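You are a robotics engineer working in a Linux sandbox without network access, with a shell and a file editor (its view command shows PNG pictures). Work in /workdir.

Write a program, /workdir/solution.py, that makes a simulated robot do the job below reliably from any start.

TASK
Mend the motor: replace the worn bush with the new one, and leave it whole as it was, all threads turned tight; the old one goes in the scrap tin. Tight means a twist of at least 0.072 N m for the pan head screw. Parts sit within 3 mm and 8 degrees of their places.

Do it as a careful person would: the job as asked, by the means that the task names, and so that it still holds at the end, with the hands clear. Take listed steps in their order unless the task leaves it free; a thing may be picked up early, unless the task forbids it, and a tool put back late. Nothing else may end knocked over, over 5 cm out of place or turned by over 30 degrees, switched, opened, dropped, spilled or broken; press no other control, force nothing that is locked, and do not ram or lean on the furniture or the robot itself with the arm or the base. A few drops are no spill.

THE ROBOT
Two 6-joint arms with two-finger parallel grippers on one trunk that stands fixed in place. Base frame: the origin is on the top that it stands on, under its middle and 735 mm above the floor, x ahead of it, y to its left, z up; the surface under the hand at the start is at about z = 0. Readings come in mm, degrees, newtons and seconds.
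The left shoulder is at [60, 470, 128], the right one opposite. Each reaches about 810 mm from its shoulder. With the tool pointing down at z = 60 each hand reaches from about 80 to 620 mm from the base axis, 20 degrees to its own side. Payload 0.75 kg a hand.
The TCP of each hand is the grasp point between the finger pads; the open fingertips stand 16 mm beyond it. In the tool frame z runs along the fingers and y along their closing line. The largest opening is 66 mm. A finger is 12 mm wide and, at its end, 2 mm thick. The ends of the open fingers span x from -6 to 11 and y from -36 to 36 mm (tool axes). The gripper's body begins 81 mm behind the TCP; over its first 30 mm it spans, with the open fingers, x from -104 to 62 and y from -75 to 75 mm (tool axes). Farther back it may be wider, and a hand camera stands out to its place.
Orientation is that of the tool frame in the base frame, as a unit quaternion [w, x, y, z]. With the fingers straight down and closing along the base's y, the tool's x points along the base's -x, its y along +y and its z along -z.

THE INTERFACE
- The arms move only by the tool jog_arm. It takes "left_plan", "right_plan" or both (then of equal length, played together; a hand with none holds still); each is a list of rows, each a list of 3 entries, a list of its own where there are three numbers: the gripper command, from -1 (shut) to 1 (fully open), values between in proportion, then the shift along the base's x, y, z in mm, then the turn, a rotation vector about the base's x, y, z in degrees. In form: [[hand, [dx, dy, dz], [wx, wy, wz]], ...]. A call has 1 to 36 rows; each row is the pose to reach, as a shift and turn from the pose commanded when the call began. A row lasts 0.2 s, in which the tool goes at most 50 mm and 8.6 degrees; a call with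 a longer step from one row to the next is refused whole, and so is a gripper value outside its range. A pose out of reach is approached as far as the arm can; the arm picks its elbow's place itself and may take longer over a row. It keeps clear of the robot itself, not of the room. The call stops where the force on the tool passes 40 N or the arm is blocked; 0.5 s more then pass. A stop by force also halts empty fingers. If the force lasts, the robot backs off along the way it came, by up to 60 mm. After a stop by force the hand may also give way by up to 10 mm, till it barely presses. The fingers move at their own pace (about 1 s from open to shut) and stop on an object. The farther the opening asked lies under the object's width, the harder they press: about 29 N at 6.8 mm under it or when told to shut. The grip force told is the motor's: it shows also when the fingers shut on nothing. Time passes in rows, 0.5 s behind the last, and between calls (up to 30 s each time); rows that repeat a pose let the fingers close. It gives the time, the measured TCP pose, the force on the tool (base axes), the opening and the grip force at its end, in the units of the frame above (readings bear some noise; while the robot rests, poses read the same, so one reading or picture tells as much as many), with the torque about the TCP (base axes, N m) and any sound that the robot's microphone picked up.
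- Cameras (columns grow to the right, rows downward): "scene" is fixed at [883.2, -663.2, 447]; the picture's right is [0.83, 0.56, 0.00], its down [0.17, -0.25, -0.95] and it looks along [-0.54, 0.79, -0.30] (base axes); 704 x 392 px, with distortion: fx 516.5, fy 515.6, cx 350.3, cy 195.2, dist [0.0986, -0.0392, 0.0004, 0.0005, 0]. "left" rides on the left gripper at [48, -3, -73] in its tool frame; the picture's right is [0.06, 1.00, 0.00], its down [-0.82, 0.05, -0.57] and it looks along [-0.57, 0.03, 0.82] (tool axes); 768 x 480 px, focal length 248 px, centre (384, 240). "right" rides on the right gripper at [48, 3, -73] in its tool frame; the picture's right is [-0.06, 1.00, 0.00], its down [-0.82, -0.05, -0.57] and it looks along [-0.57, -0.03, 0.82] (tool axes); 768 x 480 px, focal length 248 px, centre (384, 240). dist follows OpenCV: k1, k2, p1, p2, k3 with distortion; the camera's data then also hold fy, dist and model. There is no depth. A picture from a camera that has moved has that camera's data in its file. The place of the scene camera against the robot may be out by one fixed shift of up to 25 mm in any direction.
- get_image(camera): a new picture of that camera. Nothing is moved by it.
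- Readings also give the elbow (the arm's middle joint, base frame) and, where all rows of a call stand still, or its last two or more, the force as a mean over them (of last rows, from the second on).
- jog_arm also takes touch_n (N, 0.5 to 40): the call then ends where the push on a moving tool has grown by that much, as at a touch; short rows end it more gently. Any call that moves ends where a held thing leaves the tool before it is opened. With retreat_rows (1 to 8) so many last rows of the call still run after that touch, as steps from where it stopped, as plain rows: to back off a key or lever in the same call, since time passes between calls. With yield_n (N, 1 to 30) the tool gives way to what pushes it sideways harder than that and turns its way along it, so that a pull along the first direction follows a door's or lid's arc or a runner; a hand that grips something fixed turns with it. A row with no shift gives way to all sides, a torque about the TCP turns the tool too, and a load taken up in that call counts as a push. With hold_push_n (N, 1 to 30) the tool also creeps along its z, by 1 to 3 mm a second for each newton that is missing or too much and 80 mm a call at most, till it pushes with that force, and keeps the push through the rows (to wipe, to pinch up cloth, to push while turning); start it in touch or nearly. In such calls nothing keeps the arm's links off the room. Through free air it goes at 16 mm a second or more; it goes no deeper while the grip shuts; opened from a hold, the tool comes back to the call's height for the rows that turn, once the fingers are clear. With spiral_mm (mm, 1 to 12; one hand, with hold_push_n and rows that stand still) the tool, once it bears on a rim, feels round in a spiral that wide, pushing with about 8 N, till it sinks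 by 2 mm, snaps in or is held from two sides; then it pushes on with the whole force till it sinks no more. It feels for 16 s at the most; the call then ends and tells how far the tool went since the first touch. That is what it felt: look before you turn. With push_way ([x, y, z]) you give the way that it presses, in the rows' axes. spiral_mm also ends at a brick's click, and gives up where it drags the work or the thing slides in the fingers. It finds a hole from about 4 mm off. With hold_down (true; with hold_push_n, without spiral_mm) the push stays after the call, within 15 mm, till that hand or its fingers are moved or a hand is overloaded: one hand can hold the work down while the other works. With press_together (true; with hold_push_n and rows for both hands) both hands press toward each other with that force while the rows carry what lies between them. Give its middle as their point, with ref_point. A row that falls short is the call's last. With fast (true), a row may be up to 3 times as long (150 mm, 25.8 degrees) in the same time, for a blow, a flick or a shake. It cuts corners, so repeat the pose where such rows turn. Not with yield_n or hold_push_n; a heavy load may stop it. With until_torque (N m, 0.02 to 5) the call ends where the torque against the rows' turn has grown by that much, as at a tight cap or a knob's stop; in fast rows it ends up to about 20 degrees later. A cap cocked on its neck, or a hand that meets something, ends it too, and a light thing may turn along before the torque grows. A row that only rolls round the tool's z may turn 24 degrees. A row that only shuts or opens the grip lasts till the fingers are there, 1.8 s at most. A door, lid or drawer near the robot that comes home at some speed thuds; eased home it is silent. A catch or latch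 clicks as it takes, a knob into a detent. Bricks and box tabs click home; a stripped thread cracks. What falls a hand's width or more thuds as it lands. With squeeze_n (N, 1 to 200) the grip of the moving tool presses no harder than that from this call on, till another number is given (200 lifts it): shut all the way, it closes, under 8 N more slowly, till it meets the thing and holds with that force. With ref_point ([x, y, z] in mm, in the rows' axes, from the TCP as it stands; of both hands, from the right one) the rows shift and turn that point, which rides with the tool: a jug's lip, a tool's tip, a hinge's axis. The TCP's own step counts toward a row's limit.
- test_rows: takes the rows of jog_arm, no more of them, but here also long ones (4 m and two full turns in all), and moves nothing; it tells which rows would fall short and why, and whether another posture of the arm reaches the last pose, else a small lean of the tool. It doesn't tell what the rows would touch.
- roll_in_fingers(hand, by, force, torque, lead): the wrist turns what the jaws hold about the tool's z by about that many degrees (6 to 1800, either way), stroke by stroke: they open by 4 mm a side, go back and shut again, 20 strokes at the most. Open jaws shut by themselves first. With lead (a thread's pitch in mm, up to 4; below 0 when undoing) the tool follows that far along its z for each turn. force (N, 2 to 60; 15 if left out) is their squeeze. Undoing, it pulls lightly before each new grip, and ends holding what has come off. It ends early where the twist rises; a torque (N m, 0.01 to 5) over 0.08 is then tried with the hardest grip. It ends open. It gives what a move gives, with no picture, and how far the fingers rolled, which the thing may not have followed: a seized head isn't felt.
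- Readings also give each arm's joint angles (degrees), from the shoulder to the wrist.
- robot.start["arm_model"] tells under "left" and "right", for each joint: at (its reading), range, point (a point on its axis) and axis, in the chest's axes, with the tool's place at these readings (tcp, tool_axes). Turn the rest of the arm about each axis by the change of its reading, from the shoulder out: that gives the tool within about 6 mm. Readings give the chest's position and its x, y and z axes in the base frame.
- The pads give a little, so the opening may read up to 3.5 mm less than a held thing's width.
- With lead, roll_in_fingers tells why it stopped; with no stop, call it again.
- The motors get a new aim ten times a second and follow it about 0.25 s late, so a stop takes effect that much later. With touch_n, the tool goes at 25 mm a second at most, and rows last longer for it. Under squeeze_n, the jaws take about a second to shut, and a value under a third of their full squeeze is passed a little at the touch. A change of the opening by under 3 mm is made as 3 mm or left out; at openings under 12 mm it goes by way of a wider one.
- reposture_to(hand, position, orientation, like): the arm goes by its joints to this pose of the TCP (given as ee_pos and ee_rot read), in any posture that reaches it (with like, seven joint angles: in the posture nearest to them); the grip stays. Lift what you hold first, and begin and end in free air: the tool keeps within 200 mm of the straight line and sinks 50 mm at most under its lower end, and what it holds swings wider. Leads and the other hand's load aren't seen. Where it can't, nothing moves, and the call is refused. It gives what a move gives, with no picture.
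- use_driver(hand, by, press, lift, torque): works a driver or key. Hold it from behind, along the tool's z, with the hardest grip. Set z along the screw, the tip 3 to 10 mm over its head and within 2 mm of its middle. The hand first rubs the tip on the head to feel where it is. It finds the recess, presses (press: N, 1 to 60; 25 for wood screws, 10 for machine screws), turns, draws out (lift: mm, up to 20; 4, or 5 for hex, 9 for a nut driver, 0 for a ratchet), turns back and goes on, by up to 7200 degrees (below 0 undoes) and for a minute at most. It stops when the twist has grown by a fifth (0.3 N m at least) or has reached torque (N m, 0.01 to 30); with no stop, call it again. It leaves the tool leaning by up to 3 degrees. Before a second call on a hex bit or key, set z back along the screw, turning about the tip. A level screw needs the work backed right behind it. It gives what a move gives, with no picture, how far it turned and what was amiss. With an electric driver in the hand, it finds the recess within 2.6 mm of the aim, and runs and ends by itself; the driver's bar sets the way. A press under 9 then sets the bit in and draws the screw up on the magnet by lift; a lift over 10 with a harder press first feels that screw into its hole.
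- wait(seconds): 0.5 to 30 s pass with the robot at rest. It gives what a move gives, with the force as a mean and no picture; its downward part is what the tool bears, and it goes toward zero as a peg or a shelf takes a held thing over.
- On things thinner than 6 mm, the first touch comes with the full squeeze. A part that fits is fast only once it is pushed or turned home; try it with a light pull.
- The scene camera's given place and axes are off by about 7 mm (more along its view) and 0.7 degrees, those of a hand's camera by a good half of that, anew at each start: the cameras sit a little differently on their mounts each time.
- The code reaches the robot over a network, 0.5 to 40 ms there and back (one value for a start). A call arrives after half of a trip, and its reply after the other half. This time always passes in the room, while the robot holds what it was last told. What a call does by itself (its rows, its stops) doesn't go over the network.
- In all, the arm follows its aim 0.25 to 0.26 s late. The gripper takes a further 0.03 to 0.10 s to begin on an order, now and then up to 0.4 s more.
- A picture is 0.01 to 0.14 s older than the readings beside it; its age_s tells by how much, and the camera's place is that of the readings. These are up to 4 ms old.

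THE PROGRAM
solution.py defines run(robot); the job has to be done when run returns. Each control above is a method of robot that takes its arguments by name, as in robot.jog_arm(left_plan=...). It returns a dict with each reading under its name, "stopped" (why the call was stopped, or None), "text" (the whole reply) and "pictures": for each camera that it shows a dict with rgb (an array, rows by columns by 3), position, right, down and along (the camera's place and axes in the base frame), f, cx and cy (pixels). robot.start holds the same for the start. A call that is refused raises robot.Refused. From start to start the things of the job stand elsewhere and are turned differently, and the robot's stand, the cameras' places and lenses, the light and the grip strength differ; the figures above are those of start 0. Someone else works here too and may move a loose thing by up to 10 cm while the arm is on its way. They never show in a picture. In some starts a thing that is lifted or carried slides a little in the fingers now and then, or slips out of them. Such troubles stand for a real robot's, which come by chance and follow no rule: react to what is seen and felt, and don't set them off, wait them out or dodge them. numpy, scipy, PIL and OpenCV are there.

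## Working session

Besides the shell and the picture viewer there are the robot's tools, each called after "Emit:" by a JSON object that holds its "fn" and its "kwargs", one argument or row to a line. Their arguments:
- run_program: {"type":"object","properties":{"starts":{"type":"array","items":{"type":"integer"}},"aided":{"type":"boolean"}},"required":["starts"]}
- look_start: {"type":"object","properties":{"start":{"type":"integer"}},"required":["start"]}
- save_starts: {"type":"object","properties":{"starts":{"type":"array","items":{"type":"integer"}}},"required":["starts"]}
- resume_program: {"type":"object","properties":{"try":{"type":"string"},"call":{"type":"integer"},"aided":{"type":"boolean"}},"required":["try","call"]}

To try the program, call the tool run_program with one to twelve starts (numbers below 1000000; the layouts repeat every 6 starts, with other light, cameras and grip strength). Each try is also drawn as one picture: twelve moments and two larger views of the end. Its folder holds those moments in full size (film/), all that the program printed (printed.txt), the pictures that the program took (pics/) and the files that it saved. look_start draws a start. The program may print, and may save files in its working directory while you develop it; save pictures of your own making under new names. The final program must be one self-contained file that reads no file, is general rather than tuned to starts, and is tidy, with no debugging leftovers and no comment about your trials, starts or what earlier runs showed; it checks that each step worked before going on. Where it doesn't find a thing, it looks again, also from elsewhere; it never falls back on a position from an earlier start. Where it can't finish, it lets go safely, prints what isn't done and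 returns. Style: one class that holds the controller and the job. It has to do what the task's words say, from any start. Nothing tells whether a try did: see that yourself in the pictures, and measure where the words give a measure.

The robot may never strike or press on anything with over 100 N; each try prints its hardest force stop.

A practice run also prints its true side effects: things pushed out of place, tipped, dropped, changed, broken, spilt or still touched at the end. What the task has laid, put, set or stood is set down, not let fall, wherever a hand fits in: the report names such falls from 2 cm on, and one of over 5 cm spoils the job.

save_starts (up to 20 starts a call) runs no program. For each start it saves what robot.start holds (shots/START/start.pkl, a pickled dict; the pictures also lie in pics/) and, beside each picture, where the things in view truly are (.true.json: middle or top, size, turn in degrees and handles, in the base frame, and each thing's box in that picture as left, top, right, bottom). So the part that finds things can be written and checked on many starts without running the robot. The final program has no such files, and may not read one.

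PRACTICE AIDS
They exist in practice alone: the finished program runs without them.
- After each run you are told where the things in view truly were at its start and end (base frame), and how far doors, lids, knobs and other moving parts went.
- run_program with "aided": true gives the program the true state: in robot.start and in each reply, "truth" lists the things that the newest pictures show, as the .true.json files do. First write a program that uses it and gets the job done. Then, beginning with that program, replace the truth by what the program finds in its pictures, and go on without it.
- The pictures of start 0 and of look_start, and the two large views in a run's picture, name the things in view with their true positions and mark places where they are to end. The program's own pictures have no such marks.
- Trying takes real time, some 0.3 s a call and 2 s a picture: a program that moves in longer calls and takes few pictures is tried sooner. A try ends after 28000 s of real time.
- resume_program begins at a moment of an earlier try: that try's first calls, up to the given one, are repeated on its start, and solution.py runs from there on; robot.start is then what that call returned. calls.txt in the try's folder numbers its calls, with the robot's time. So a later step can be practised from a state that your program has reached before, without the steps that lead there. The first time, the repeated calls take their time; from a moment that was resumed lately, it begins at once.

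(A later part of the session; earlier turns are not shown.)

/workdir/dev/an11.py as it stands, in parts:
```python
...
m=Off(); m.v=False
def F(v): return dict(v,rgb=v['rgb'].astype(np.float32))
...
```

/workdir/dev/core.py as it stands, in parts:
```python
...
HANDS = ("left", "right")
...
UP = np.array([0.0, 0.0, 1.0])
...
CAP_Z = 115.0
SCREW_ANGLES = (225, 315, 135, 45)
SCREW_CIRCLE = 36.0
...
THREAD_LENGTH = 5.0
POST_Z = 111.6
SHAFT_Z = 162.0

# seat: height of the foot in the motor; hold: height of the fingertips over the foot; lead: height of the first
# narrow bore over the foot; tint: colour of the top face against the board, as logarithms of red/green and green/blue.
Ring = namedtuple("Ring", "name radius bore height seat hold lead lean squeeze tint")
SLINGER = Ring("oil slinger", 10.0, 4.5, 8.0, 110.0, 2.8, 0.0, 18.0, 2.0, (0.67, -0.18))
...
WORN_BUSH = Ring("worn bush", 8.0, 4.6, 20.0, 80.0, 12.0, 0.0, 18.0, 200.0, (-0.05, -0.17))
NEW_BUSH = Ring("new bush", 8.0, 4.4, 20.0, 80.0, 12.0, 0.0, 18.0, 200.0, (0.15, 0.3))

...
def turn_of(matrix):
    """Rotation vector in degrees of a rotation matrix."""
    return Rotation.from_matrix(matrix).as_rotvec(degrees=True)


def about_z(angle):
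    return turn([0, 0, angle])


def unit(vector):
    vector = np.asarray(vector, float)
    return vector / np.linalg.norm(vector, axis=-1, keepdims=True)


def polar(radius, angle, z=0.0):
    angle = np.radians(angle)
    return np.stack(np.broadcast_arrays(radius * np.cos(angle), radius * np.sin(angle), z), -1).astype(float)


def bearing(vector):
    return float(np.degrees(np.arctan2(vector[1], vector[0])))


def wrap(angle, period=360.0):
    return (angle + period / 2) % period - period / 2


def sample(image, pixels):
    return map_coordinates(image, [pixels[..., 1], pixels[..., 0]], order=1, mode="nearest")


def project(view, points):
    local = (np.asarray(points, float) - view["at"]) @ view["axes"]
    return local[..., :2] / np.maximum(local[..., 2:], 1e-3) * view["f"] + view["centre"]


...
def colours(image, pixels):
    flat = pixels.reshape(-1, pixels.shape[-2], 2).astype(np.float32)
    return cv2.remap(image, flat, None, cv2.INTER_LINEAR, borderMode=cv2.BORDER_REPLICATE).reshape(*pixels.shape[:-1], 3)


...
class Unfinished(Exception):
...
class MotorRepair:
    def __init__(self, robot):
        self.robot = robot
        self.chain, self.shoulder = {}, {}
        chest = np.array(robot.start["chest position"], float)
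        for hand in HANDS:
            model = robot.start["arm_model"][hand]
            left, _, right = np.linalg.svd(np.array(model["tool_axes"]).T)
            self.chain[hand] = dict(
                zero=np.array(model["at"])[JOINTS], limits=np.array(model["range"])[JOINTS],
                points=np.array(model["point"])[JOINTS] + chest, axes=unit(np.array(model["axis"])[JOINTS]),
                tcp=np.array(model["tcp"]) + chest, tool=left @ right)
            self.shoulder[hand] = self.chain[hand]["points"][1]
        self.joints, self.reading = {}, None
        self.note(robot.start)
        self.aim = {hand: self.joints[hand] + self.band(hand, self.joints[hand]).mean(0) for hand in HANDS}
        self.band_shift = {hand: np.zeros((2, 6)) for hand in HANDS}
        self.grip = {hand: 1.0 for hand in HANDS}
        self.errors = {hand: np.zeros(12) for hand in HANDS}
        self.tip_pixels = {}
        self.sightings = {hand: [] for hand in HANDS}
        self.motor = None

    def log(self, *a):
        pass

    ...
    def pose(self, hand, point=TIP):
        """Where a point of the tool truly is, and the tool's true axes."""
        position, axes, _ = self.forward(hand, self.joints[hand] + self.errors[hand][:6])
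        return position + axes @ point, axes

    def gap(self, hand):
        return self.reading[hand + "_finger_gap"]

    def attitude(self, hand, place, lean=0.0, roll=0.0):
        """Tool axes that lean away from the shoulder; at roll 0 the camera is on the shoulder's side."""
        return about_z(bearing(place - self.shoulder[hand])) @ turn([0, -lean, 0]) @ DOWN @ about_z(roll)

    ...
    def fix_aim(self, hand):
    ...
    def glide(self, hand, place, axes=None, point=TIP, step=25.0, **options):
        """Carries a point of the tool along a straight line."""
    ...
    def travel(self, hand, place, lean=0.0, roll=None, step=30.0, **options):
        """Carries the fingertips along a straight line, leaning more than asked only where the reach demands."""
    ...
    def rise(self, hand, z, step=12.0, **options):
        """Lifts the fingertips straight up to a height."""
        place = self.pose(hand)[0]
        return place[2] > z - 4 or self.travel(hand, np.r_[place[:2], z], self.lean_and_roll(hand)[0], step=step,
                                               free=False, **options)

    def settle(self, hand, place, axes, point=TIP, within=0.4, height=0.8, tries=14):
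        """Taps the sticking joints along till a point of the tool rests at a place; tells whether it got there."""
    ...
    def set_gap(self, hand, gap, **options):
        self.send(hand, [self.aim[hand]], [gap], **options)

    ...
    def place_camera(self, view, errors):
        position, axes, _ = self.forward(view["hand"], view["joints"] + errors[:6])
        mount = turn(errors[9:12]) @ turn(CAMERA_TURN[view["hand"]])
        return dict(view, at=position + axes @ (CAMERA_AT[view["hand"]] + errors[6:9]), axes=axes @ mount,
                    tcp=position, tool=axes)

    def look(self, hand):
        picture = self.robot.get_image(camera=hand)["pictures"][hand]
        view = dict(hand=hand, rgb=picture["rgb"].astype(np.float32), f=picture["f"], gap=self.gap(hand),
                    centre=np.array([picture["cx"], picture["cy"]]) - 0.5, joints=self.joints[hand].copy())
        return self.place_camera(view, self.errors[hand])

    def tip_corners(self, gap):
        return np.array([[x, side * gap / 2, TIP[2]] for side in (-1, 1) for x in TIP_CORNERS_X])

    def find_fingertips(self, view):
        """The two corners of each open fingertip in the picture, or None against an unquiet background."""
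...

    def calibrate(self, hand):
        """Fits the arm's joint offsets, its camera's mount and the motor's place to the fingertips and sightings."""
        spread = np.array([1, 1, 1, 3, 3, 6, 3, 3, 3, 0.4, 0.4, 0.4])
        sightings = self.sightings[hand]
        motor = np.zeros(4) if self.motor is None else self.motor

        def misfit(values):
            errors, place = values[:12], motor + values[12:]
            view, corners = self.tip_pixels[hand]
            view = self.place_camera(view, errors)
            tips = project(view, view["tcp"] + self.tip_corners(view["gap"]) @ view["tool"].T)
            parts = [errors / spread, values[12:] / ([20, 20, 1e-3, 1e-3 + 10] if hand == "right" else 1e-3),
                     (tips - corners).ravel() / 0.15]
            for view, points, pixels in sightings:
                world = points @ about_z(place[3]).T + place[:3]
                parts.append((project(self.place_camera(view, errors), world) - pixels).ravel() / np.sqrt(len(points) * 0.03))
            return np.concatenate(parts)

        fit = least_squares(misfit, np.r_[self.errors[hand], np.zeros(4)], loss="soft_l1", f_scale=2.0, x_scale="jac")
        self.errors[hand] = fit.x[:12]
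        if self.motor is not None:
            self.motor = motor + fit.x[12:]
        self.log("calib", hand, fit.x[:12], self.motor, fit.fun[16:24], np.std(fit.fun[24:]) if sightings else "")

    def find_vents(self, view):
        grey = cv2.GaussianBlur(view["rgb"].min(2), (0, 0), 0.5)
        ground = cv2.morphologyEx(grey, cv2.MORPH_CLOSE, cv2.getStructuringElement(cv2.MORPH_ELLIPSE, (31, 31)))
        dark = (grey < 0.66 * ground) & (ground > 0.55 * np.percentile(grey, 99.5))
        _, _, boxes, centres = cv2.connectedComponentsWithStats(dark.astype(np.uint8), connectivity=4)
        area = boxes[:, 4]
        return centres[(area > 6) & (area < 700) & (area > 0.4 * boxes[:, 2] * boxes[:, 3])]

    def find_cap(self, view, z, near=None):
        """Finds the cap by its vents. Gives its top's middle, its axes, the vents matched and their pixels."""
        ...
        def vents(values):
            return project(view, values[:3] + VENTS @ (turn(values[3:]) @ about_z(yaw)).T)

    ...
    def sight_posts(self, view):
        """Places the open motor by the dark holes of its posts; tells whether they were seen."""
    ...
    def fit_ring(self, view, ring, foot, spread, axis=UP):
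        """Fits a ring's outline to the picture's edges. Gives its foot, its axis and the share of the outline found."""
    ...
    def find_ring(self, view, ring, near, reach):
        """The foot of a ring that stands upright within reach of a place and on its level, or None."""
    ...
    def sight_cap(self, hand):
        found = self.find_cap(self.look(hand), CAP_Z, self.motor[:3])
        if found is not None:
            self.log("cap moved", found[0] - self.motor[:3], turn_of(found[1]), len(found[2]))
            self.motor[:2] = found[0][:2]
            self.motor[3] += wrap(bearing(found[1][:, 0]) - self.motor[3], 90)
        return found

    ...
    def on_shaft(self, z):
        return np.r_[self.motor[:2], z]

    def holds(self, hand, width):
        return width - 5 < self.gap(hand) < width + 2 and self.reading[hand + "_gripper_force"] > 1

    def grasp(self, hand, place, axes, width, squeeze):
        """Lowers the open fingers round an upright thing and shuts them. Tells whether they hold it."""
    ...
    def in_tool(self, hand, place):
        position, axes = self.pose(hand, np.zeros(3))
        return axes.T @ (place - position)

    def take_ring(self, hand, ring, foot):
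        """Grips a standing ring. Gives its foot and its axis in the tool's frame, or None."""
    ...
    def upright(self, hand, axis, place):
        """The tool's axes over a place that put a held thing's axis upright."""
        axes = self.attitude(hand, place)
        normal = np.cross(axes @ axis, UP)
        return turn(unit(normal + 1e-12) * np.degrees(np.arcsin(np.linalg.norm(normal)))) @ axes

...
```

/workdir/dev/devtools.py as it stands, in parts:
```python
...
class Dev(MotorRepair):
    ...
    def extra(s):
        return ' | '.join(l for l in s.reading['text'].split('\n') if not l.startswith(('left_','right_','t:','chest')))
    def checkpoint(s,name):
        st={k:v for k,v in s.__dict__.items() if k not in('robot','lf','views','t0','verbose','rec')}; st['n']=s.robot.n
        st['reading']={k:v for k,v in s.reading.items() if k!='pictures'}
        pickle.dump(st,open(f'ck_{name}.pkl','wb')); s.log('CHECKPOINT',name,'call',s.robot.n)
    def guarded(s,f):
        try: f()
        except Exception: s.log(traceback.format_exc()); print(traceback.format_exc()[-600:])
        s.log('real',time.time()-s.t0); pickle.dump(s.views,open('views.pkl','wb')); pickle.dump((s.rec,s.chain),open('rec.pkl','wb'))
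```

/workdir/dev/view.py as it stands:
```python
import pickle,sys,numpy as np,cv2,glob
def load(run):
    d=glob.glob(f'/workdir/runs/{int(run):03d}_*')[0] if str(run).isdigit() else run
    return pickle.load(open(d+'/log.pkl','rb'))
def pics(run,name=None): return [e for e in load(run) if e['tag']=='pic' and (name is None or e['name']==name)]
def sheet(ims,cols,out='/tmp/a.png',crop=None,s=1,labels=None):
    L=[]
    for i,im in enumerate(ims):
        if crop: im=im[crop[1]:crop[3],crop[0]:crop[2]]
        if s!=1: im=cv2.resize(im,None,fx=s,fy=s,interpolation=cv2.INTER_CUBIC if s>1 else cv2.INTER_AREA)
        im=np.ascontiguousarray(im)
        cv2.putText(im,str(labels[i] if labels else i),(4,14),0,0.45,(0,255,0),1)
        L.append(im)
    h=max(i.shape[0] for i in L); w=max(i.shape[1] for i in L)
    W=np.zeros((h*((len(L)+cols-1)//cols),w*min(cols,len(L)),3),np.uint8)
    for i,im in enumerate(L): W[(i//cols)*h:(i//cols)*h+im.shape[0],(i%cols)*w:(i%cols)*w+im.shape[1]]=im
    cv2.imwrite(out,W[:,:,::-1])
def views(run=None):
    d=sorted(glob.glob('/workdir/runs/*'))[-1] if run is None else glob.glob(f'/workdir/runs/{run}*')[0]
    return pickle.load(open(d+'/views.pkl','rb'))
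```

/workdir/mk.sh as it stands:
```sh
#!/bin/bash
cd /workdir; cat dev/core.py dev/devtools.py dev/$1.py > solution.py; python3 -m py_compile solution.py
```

View /tmp/a.png

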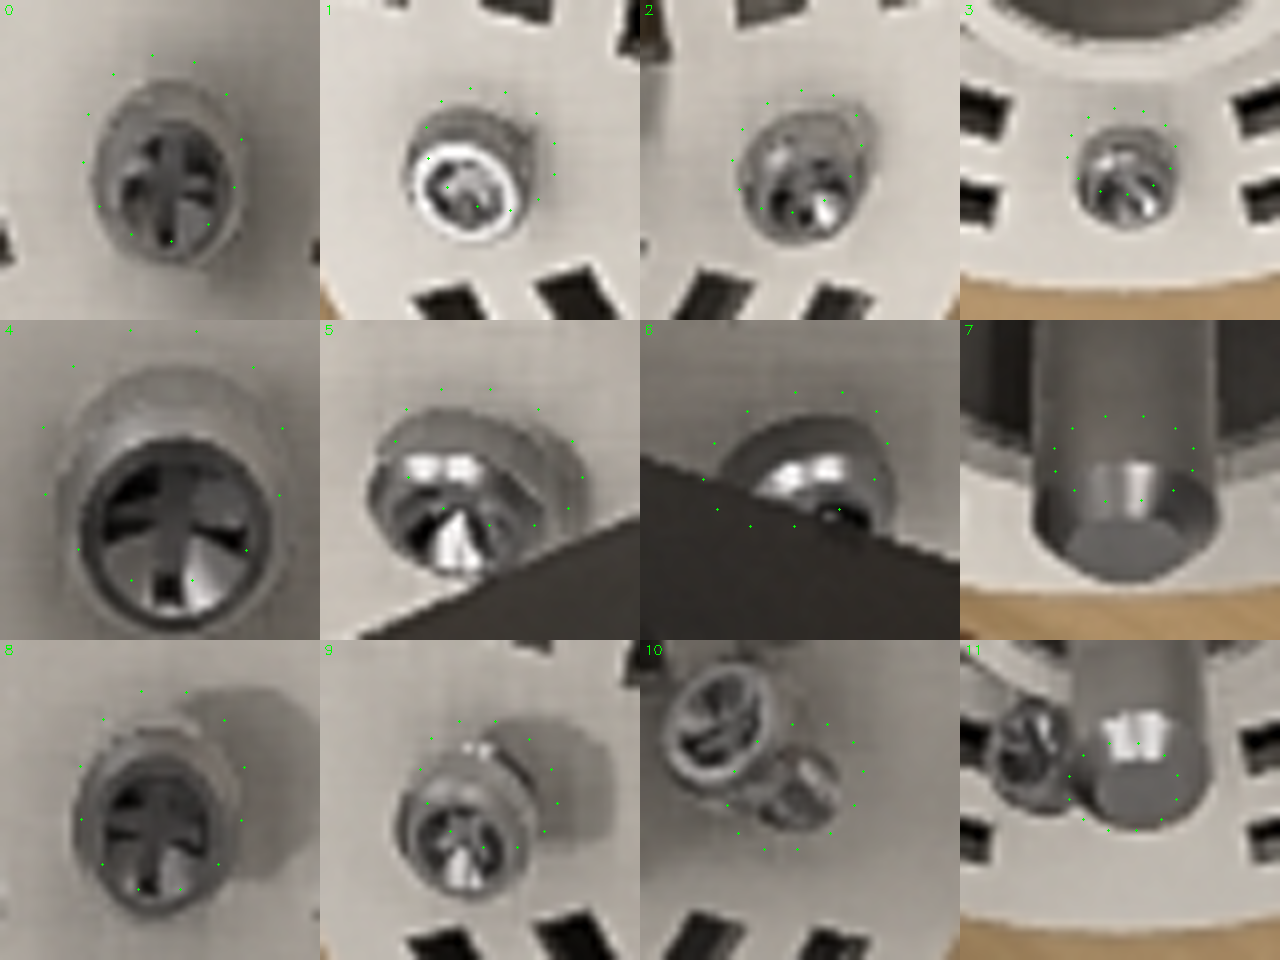

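```bash
cd /workdir; cat > dev/an13.py <<'E'
import sys; sys.path.insert(0,'/workdir/dev')
from an11 import *
import pickle
def blob(v,P,R,zs=(2.2,)):
    steps=np.arange(-11,11.1,.25); g=np.stack(np.meshgrid(steps,steps,[0.]),-1)[:,:,0]
    r=np.linalg.norm(g,axis=-1)[16:-16,16:-16]
    inner,rim=r<4.2,(r>5)&(r<6.8)
    t=(rim/rim.sum()-inner/inner.sum()).astype(np.float32)
    p=sample(v['rgb'].mean(2),project(v,P+(g+zs[0]*UP)@R.T)).astype(np.float32)
    bg=np.median(p); p=np.minimum(np.abs(p-bg)/bg,0.3).astype(np.float32)
    mt=cv2.matchTemplate(-p,t,cv2.TM_CCOEFF_NORMED); w=np.clip(mt-.85*mt.max(),0,None)
    return np.array([w.sum(k)@steps[16+len(steps[16:-16])//2:][:0].sum() if 0 else w.sum(k)@(np.arange(len(w))-len(w)//2)/4/w.sum() for k in (0,1)]),mt.max()
if __name__=='__main__':
  E={}
  for run in ('007_start0','012_start1','012_start20'):
    for v in pickle.load(open(f'/workdir/runs/{run}/views.pkl','rb'))[2:8]:
        v=F(v); r=m.find_cap(v,115,np.array([428,-48,115.]))
        if r is None: continue
        c,R,p,_=r; out=[]
        for a in SCREW_ANGLES:
            P=c+R@polar(36,a)
            if np.linalg.norm(project(v,P)-project(v,c+40*UP))<22: continue
            rad=unit((P-v['at'])[:2]); M=np.array([rad,[-rad[1],rad[0]]])
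            b,q=blob(v,P,R); E.setdefault((run,'blob'),[]).append([*(M@b),q])
            for rr,bb,hh in ((4.4,3.0,3.5),(4.4,3.4,3.0)):
                H=SLINGER._replace(radius=rr,bore=bb,height=hh)
                f,_,q=m.fit_ring(v,H,P+np.r_[b,0],[1,1,.01,.01,.01]); E.setdefault((run,rr,bb,hh),[]).append([*(M@(f-P)[:2]),q])
  for k,e in E.items():
    e=np.array(e); print(k,len(e),np.median(e,0),1.5*np.median(np.abs(e-np.median(e,0)),0),np.abs(e[:,:2]).max(0))
E
cd dev; python3 an13.py
```

```text
('007_start0', 'blob') 22 [-0.71  0.2   0.65] [0.81 0.25 0.12] [1.85 0.84]
('007_start0', 4.4, 3.0, 3.5) 22 [-0.32  0.04  0.79] [0.5  0.26 0.12] [2.34 1.7 ]
('007_start0', 4.4, 3.4, 3.0) 22 [-0.24  0.08  0.78] [0.57 0.41 0.08] [2.54 2.19]
('012_start1', 'blob') 22 [-0.77  0.16  0.66] [0.85 0.33 0.14] [1.84 0.78]
('012_start1', 4.4, 3.0, 3.5) 22 [0.01 0.03 0.82] [0.28 0.2  0.05] [0.9  0.91]
('012_start1', 4.4, 3.4, 3.0) 22 [ 0.1  -0.02  0.82] [0.35 0.18 0.05] [1.09 0.9 ]
('012_start20', 'blob') 22 [-0.43  0.14  0.63] [0.51 0.28 0.09] [1.29 1.46]
('012_start20', 4.4, 3.0, 3.5) 22 [-0.02  0.02  0.85] [0.32 0.11 0.11] [0.92 0.77]
('012_start20', 4.4, 3.4, 3.0) 22 [ 0.12 -0.04  0.8 ] [0.7  0.57 0.05] [1.15 1.04]
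```

```bash
cd /workdir; python3 - <<'E'
s=open('dev/core.py').read()
s=s.replace("""NEW_BUSH = Ring(""","""SCREW_HEAD = Ring("screw head", 4.4, 3.0, 3.5, *[None] * 6)
NEW_BUSH = Ring(""",1)
s=s.replace("POST_Z = 111.6\n","POST_Z = 111.6\nCAP_HEIGHT = 41.0\nCAP_LEAN = 17.0\nBOSS_WIDTH = 33.0\n")
s+='''
    # ---------------------------------------------------------------- cap

    def cap_pose(self, view, near, yaw):
        """The middle of the cap's top and its axes, taking the quarter turn nearest to a yaw."""
        found = self.find_cap(view, near[2], near)
        if found is None:
            return None
        seen = bearing(found[1][:, 0])
        return found[0], found[1] @ about_z(90 * round(wrap(yaw - seen) / 90))

    def screw_offsets(self, hand, top, yaw):
        """How far each loose screw stands from the middle of its wide hole, in the cap's axes."""
        offsets = [[] for _ in SCREW_ANGLES]
        for roll in (70, -70, 0):
            self.travel(hand, top + 42 * UP, 8, roll)
            view = self.look(hand)
            found = self.cap_pose(view, top, yaw)
            if found is None:
                continue
            top, axes = found
            for seen, hole in zip(offsets, polar(SCREW_CIRCLE, SCREW_ANGLES)):
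                fits = [self.fit_ring(view, SCREW_HEAD, top + axes @ hole + start, [1.5, 1.5, 0.01, 0.01, 0.01])
                        for start in np.r_[[[0, 0, 0]], polar(1.2, [0, 120, 240])]]
                foot, _, share = max(fits, key=lambda fit: fit[2])
                self.log("  head", axes.T @ (foot - top) - hole, share)
                if share > 0.6:
                    seen.append(axes.T @ (foot - top) - hole)
        self.log("heads", [np.array(seen)[:, :2].round(1).tolist() for seen in offsets if seen])
        return np.array([np.median(seen, 0) if seen else np.zeros(3) for seen in offsets]), top, axes

    def head_changes(self, before, after, top, axes):
        """How much the picture of each screw's head in the held cap has changed."""
        patch = polar(np.arange(0.5, 5.6, 1.0)[:, None], np.arange(0, 360, 15), 2.5).reshape(-1, 3)
        changes = []
        for hole in polar(SCREW_CIRCLE, SCREW_ANGLES):
            pixels = project(before, before["tcp"] + (top + (hole + patch) @ axes.T) @ before["tool"].T)
            first, second = (sample(cv2.GaussianBlur(view["rgb"].mean(2), (0, 0), 1), pixels) for view in (before, after))
            changes.append(np.std(np.log((first + 25) / (second + 25))))
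        return np.array(changes)
'''
open('dev/core.py','w').write(s)
E
cat > dev/exp19.py <<'E'

def run(robot):
    s=Dev(robot,'/workdir/runs/030_start0/ck_stacked.pkl'); s.guarded(lambda: go(s))
def T(s):
    c=[t for t in s.robot.truth if 'cap' in t['name']][0]['centre']
    return c,[(t['centre'][2]-c[2],t['tilt']) for t in s.robot.truth if 'head' in t['name']]
def go(s):
    h='right'; park=np.array([450,-270,53.]); yaw=-22; lean=CAP_LEAN
    for cyc,err in enumerate((0,0,0.7,0.7,1.2,1.2,1.8,2.4)):
        s.travel(h,park+130*UP,lean,0); s.set_gap(h,60)
        off,top,R=s.screw_offsets(h,park,yaw)
        holes=polar(36,SCREW_ANGLES); shift=off.mean(0)*[1,1,0]; twist=np.degrees(np.cross(holes,off)[:,2].mean()/36**2)
        s.log('CYCLE',cyc,'shift',shift,twist,'rest',np.linalg.norm((off-shift-np.radians(twist)*np.cross(UP,holes))[:,:2],axis=1))
        s.grasp(h,np.r_[top[:2],53+6],s.attitude(h,top,lean),33,200)
        v=s.look(h); c,R=s.cap_pose(v,top,yaw); ct,Rt=s.in_tool(h,c),v['tool'].T@R
        s.glide(h,c+160*UP,None,ct,step=15)
        ax=about_z(s.motor[3])@Rt.T
        s.glide(h,s.on_shaft(213),ax,ct,step=20); s.glide(h,s.on_shaft(136),ax,ct,step=8)
        v=s.look(h); c,R=s.cap_pose(v,s.on_shaft(136),s.motor[3]); s.log('in hand',s.in_tool(h,c)-ct,turn_of(v['tool'].T@R@Rt.T)); ct,Rt=s.in_tool(h,c),v['tool'].T@R
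        pt=ct+Rt@shift; ax=about_z(s.motor[3]-twist)@Rt.T
        for e in (err,0):
            e=polar(e,cyc*100)
            s.glide(h,s.on_shaft(130)+e,ax,pt,step=3,free=False)
            s.settle(h,s.on_shaft(129.5)+e,ax,pt,within=.4,height=1.5); a=s.look(h); p0=s.pose(h,pt)[0]
            s.glide(h,s.on_shaft(122.5)+e,ax,pt,step=2,free=False); b=s.look(h)
            ch=s.head_changes(a,b,ct,Rt); t=T(s)
            s.log('PECK',p0-s.motor[:3],s.pose(h,pt)[0]-s.motor[:3],ch,t)
            if all(z<7.5 and tl<6 for z,tl in t[1]): break
            s.glide(h,s.on_shaft(134),ax,pt,step=3,free=False)
        else: return
        ax=about_z(s.motor[3])@Rt.T
        s.glide(h,s.on_shaft(112),ax,ct,step=2,free=False); s.set_gap(h,50); s.look(h); s.log('down',T(s))
        s.rise(h,175); s.sight_cap(h)
        s.grasp(h,s.on_shaft(121),s.attitude(h,s.motor[:3],lean),33,200)
        ct=s.in_tool(h,s.motor[:3]); ax=s.pose(h)[1]
        s.glide(h,s.on_shaft(129),ax,ct,step=5,free=False); s.log('lift',s.pose(h,ct)[0]-s.motor[:3],s.reading[h+'_ft_force'])
        s.glide(h,s.on_shaft(213),ax,ct,step=8,free=False)
        ax=about_z(-22)@ax
        s.glide(h,park+160*UP,ax,ct,step=20); s.glide(h,park+10*UP,ax,ct,step=15); s.glide(h,park-2*UP,ax,ct,step=3,free=False)
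        s.set_gap(h,50); s.rise(h,180); s.set_gap(h,66); s.travel(h,s.on_shaft(185),14,0); s.sight_posts(s.look(h))
E
./mk.sh exp19
```

```text
(no output)
```

Emit:
{"fn": "resume_program", "kwargs": {
  "try": "030_start0",
  "call": 593,
  "aided": true
}}

```text
start 0: the program ran to its end; ended at 1178 s after 96 calls; force stops 0; side effects: mo cover is still touched; picture: runs/033_start0/film.png
truly, at the start (base frame, mm): new bush middle [480.0, 100.0, 22.0], turned 90.0 degrees; vented end cap middle [430.0, -50.0, 104.0], turned 90.0 degrees; pan head screw middle [405.0, -75.0, 110.0], turned 90.0 degrees; pan head screw middle [455.0, -75.0, 110.0], turned 90.0 degrees; pan head screw middle [455.0, -25.0, 110.0], turned 90.0 degrees; scrap tin top [390.0, 250.0, 16.0], turned 90.0 degrees; motor leaflet middle [170.0, -113.0, 133.0], turned 88.0 degrees; customer motor middle [415.0, -50.0, 87.0], turned 90.0 degrees; motor service board middle [460.0, -50.0, 19.0], turned 90.0 degrees; scrap tin middle [390.0, 250.0, 23.0], turned 90.0 degrees; service screwdriver middle [560.0, 240.0, 27.0], turned -90.0 degrees
truly, at the end (base frame, mm): new bush middle [480.0, 100.0, 22.0], turned 90.0 degrees; oil slinger middle [427.0, -51.0, 115.0], turned 91.0 degrees; vented end cap middle [429.0, -49.0, 126.0], turned 89.0 degrees; bush retainer middle [427.0, -51.0, 96.0], turned 90.0 degrees; pan head screw middle [404.0, -23.0, 132.0], turned -126.0 degrees; pan head screw middle [403.0, -74.0, 132.0], turned -52.0 degrees; pan head screw middle [454.0, -75.0, 132.0], turned -123.0 degrees; pan head screw middle [455.0, -23.0, 133.0], turned 60.0 degrees; scrap tin top [390.0, 250.0, 16.0], turned 90.0 degrees; customer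 motor middle [412.0, -51.0, 87.0], turned 89.0 degrees; motor service board middle [460.0, -50.0, 19.0], turned 90.0 degrees; scrap tin middle [390.0, 250.0, 23.0], turned 90.0 degrees; motor leaflet middle [168.0, -111.0, 133.0], turned 88.0 degrees; service screwdriver middle [560.0, 240.0, 27.0], turned -90.0 degrees; swing gear board middle [428.0, -107.0, -261.0], turned 90.0 degrees
```

```bash
cd /workdir; ./L 400 | sed -e 's/  */ /g' | cut -c1-250
```

```text
[601 1071s] heads [[[0.3, 0.5], [0.5, 0.9], [0.3, 0.8]], [[1.2, -0.1], [1.5, -0.3], [1.4, -0.3]], [[1.2, 0.5], [0.6, 1.5], [-0.4, 0.1]], [[0.2, 1.1], [0.8, 1.4], [0.5, 1.4]]]
[601 1071s] CYCLE 0 shift [ 0.7 0.59 -0. ] 0.1 rest [0.49 1.13 0.12 0.74]
[604 1076s] settled 1 [-0.57 -0.78 -1.46 -0.16 0.37 -0.13]
[605 1077s] settled 0 [ 0.59 -0.46 -0.28 -0.07 0.08 -0.13]
[611 1087s] in hand [-0.02 0.04 0.06] [ 0.34 -0.19 0.21]
[618 1094s] settled 6 [-0.35 -0.08 -0.24 0.5 -0.56 -0.06]
[621 1095s] PECK [ 0.35 0.08 14.74] [ 1.09 -0.33 7.61] [0.16 0.29 0.31 0.18] ([431.0, -51.0, 111.0], [(6.0, 0), (7.0, 0), (6.0, 0), (9.0, 20)])
[623 1097s] settled 0 [-0.18 -0.35 -0.83 -0.18 -0.2 0.25]
[626 1098s] PECK [ 0.18 0.35 15.33] [0.04 0.57 9.59] [0.13 0.03 0.09 0.13] ([430.0, -50.0, 113.0], [(7.0, 0), (7.0, 0), (6.0, 0), (7.0, 0)])
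[629 1102s] down ([431.0, -50.0, 104.0], [(11.0, 0), (11.0, 0), (11.0, 0), (11.0, 0)])
[631 1103s] cap moved [-0.38 -0.01 0.05] [ 0.14 -0.02 -0.35] 44
[633 1105s] settled 0 [ 0.4 -0.81 -2.59 -0.21 0.07 -0.03]
[639 1111s] settled 5 [ 0.59 -0.42 0.09 -0.13 0.09 0.3 ]
[641 1114s] lift [-1.94 -2.1 5.45] [-0.1, -0.3, -9.9]
[650 1130s] posts 3 [ 0.47 -0.42 0.02] [ 0.01 -0.09 -0.01 -0.01 -0.01 0.1 ]
[658 1146s] heads [[[0.3, -0.9], [0.6, 0.6], [1.6, 0.2]], [[0.8, -0.6], [-0.5, -0.5], [0.9, -1.0]], [[-0.6, 0.8], [0.3, 0.6], [0.9, 0.2]], [[0.8, 0.5], [1.3, 0.8], [0.9, 0.9]]]
[658 1146s] CYCLE 1 shift [ 0.62 0.23 -0. ] -0.11 rest [0.11 0.83 0.48 0.66]
[660 1149s] settled 0 [-1.19 -0.27 -0.86 0.01 -0.08 0.01]
[662 1151s] settled 1 [ 0.19 0.25 0.7 -0.06 0.19 0.15]
[668 1160s] in hand [-0.01 0.03 0.02] [ 0.3 -0.21 0.22]
[677 1169s] settled 8 [ 0.01 -0.05 -0.33 0.11 -0.08 0.01]
[680 1170s] PECK [-0.01 0.05 14.83] [ 1.49 1.45 10.55] [0.36 0.24 0.31 0.14] ([432.0, -49.0, 114.0], [(7.0, 5), (7.0, 9), (7.0, 4), (7.0, 6)])
[685 1175s] settled 3 [-0.27 0.1 -0.17 -0.3 -0.02 -0.04]
[688 1177s] PECK [ 0.27 -0.1 14.67] [-0.25 -1.11 2.83] [0.39 0.45 0.37 0.1 ] ([430.0, -52.0, 106.0], [(9.0, 0), (9.0, 0), (9.0, 0), (9.0, 0)])
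[689 1178s] real 100.41
```

```bash
cd /workdir
python3 - <<'E'
import pickle,numpy as np
L=[];R=[]
for i in range(32):
    s=pickle.load(open(f'/workdir/shots/{i}/start.pkl','rb')); L.append(s['left_ee_pos']); R.append(s['right_ee_pos'])
print(np.min(L,0),np.max(L,0),np.min(R,0),np.max(R,0)); print(np.array(L)[:7].round(),np.array(R)[:7].round()); print(s['arm_model']['right']['range'])
E
python3 - <<'E'
s=open('/workdir/dev/core.py').read()
a=s.index("    def calibrate(self, hand):"); b=s.index("    def find_vents(")
s=s[:a]+'''    def calibrate(self, hand, fingertips, sightings, motor):
        """Fits the arm's joint offsets and its camera's mount to fingertips and vents. Gives the motor's place."""
        spread = np.array([1, 1, 1, 3, 3, 6, 3, 3, 3, 0.4, 0.4, 0.4, 20, 20, 1e-3, 10])

        def misfit(values):
            errors, place = values[:12], motor + values[12:]
            parts = [values / spread]
            for view, corners in fingertips:
                view = self.place_camera(view, errors)
                tips = project(view, view["tcp"] + self.tip_corners(view["gap"]) @ view["tool"].T)
                parts.append((tips - corners).ravel() / 0.15)
            for view, points, pixels in sightings:
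                world = points @ about_z(place[3]).T + place[:3]
                parts.append((project(self.place_camera(view, errors), world) - pixels).ravel() / np.sqrt(len(points) * 0.03))
            return np.concatenate(parts)

        fit = least_squares(misfit, np.r_[self.errors[hand], np.zeros(4)], loss="soft_l1", f_scale=2.0, x_scale="jac")
        self.errors[hand] = fit.x[:12]
        self.log("calib" if len(sightings) > 5 else "  calib", hand, fit.x[:12], motor + fit.x[12:], np.abs(fit.fun[16:24]).max(), np.std(fit.fun[24:]) if sightings else "")
        return motor + fit.x[12:]

'''+s[b:]
s=s.replace("        self.tip_pixels = {}\n        self.sightings = {hand: [] for hand in HANDS}\n","")
s+='''
    # ---------------------------------------------------------------- survey

    def withdraw(self, hand):
        """Takes a hand up and out to its own side."""
        self.rise(hand, SAFE_Z)
        self.travel(hand, np.array([400.0, 330.0 * np.sign(self.shoulder[hand][1]), 230.0]), 0.0, 0.0)

    def find_motor(self):
        for x, y in LOOKOUTS:
            self.travel("right", np.array([x, y, SAFE_Z]), 8.0, 0.0)
            found = self.find_cap(self.look("right"), CAP_Z)
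            self.log("lookout", x, y, None if found is None else (found[0], len(found[2])))
            if found is not None and len(found[2]) >= 20:
                return np.r_[found[0][:2], CAP_Z, bearing(found[1][:, 0])]
        raise Unfinished("the motor was not found")

    def learn_arm(self, hand, motor):
        """Calibrates an arm from its fingertips over the bare board and from views of the cap."""
        side = np.sign(self.shoulder[hand][1])
        for dx, dy, z in ((-40, 200, 90), (-20, 240, 70), (-60, 170, 70), (0, 200, 110), (-50, 260, 60), (-30, 180, 130)):
            place = np.r_[motor[:2] + [dx, side * (dy - 20 * (side + 1))], z]
            self.travel(hand, np.r_[place[:2], max(z, self.pose(hand)[0][2])], 0.0, 0.0)
            self.travel(hand, place, 0.0, 0.0)
            view = self.look(hand)
            corners = self.find_fingertips(view)
            self.log("fingertips", hand, corners is not None)
            if corners is not None:
                break
        else:
            raise Unfinished(f"the {hand} camera does not make out the fingertips")
        fingertips, sightings = [(view, corners)], []
        self.calibrate(hand, fingertips, sightings, motor)
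        self.rise(hand, SAFE_Z, step=25.0)
        back = unit((self.shoulder[hand] - motor[:3]) * [1, 1, 0]) * (1 if hand == "right" else 2)
        for short, height, lean, roll in ((10, 80, 14, 0), (10, 70, 12, 75), (25, 68, 8, 150), (10, 70, 20, 75),
                                          (10, 70, 14, -60), (0, 90, 26, 0), (25, 68, 8, -20)):
            self.travel(hand, motor[:3] + short * back + height * UP, lean, roll)
            view = self.look(hand)
            found = self.find_cap(view, CAP_Z, motor[:3])
            self.log("  vents", None if found is None else len(found[2]))
            if found is not None:
                sightings.append((view, found[2], found[3]))
                motor = self.calibrate(hand, fingertips, sightings, motor)
        if len(sightings) < 4:
            raise Unfinished(f"the {hand} camera does not make out the cap")
        return motor

    def find_tin(self, view):
        """The middle of the red tin's floor, or None."""
        steps = np.arange(-220, 221, 2.0)
        grid = np.r_[view["tcp"][:2], TIN_RIM_Z] + np.stack(np.meshgrid(steps, steps, [0.0]), -1)[:, :, 0]
        pixels = project(view, grid)
        red, green, blue = np.moveaxis(np.log(colours(view["rgb"], pixels) + 25), -1, 0)
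        inside = (np.abs(pixels - view["centre"]) < view["centre"]).all(-1)
        mask = cv2.morphologyEx((inside & (red - green > 0.4) & (red - green > 2.5 * (green - blue))).astype(np.uint8),
                                cv2.MORPH_OPEN, np.ones((3, 3)))
        for outline in sorted(cv2.findContours(mask, cv2.RETR_EXTERNAL, cv2.CHAIN_APPROX_SIMPLE)[0], key=cv2.contourArea)[::-1]:
            middle, sides, _ = cv2.minAreaRect(outline)
            self.log("tin?", grid[0, 0, :2] + 2 * np.array(middle), 2 * np.sort(sides), 4 * cv2.contourArea(outline))
            if np.abs(2 * np.sort(sides) - TIN_SIZE).max() < 16 and 4 * cv2.contourArea(outline) > 0.75 * np.prod(TIN_SIZE):
                return np.r_[grid[0, 0, :2] + 2 * np.array(middle), TIN_FLOOR_Z]
            break
        return None
'''
s=s.replace("POST_Z = 111.6\n","POST_Z = 111.6\nSAFE_Z = 195.0\nTIN_SIZE = (90.0, 110.0)\nTIN_RIM_Z = 32.0\nTIN_FLOOR_Z = 16.0\nLOOKOUTS = ((410, -70), (400, -150), (350, -20), (480, -130), (420, -260), (330, -120))\n")
open('/workdir/dev/core.py','w').write(s)
E
cat > dev/exp20.py <<'E'

def run(robot):
    s=Dev(robot); s.guarded(lambda: go(s))
def T(s,*n):
    return [(t['name'][-8:],t['centre'],t['tilt']) for t in s.robot.truth if any(k in t['name'] for k in n) and 'centre' in t]
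def go(s):
    for h in HANDS: s.fix_aim(h)
    s.withdraw('left')
    m=s.find_motor(); s.motor=s.learn_arm('right',m); s.withdraw('right')
    h='left'; s.learn_arm(h,s.motor); s.checkpoint('cal')
    s.travel(h,np.array([410,250,170.]),0,0); v=s.look(h); s.log('TIN',s.find_tin(v),T(s,'tin','bush','driver'))
    near=np.array([470,120,12.])
    s.travel(h,near+[0,0,130],0,0); v=s.look(h); f=s.find_ring(v,NEW_BUSH,near,130); s.log('BUSH',f,T(s,'bush'))
    if f is None: f=np.r_[T(s,'bush')[0][1][:2],12.]
    for k,park in enumerate(([335,45,12.],[450,120,12.],[335,45,12.],[480,100,12.])):
        park=np.array(park)
        s.set_gap(h,45); s.travel(h,f+50*UP,18,0); g=s.find_ring(s.look(h),NEW_BUSH,f,15); s.log(T(s,'bush'))
        if g is None: return
        foot,axis=s.take_ring(h,NEW_BUSH,g); ax=s.pose(h)[1]
        for P,A in ((g+30*UP,ax),(g+150*UP,ax),(park+150*UP,s.upright(h,axis,park)),(park+12*UP,s.upright(h,axis,park))):
            s.glide(h,P,A,foot,step=15); v=s.look(h); e=v['tcp']+v['tool']@foot
            seen,lean,share=s.fit_ring(v,NEW_BUSH,e,[.3,.3,3,3,3],v['tool']@axis); s.log('CARRY',k,e,seen-e,lean[:2],share,s.gap(h),T(s,'bush'),s.extra()[:0])
            if not s.holds(h,16): s.log('LOST',s.extra()); s.robot.wait(seconds=2); s.look(h); s.log(T(s,'bush')); return
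        s.glide(h,park-2*UP,A,foot,step=3,free=False); s.set_gap(h,30); s.rise(h,65); f=park
    s.withdraw(h)
E
./mk.sh exp20
```

```text
[259.5  91.9 250.8] [335.5 175.5 300.1] [ 261.5 -714.6  250.5] [ 337.2 -100.4  298.7]
[[274.  92. 278.]
 [313. 165. 294.]
 [264. 120. 300.]
 [307. 176. 252.]
 [316. 158. 252.]
 [318. 154. 252.]
 [328. 134. 252.]] [[ 329. -126.  251.]
 [ 320. -149.  251.]
 [ 329. -126.  251.]
 [ 311. -166.  252.]
 [ 270. -102.  290.]
 [ 327. -130.  252.]
 [ 334. -111.  251.]]
[[-175.0, 175.0], [-104.0, 70.0], [0.0, 0.0], [2.0, 178.0], [-175.0, 175.0], [-105.0, 126.0], [-175.0, 175.0]]
```

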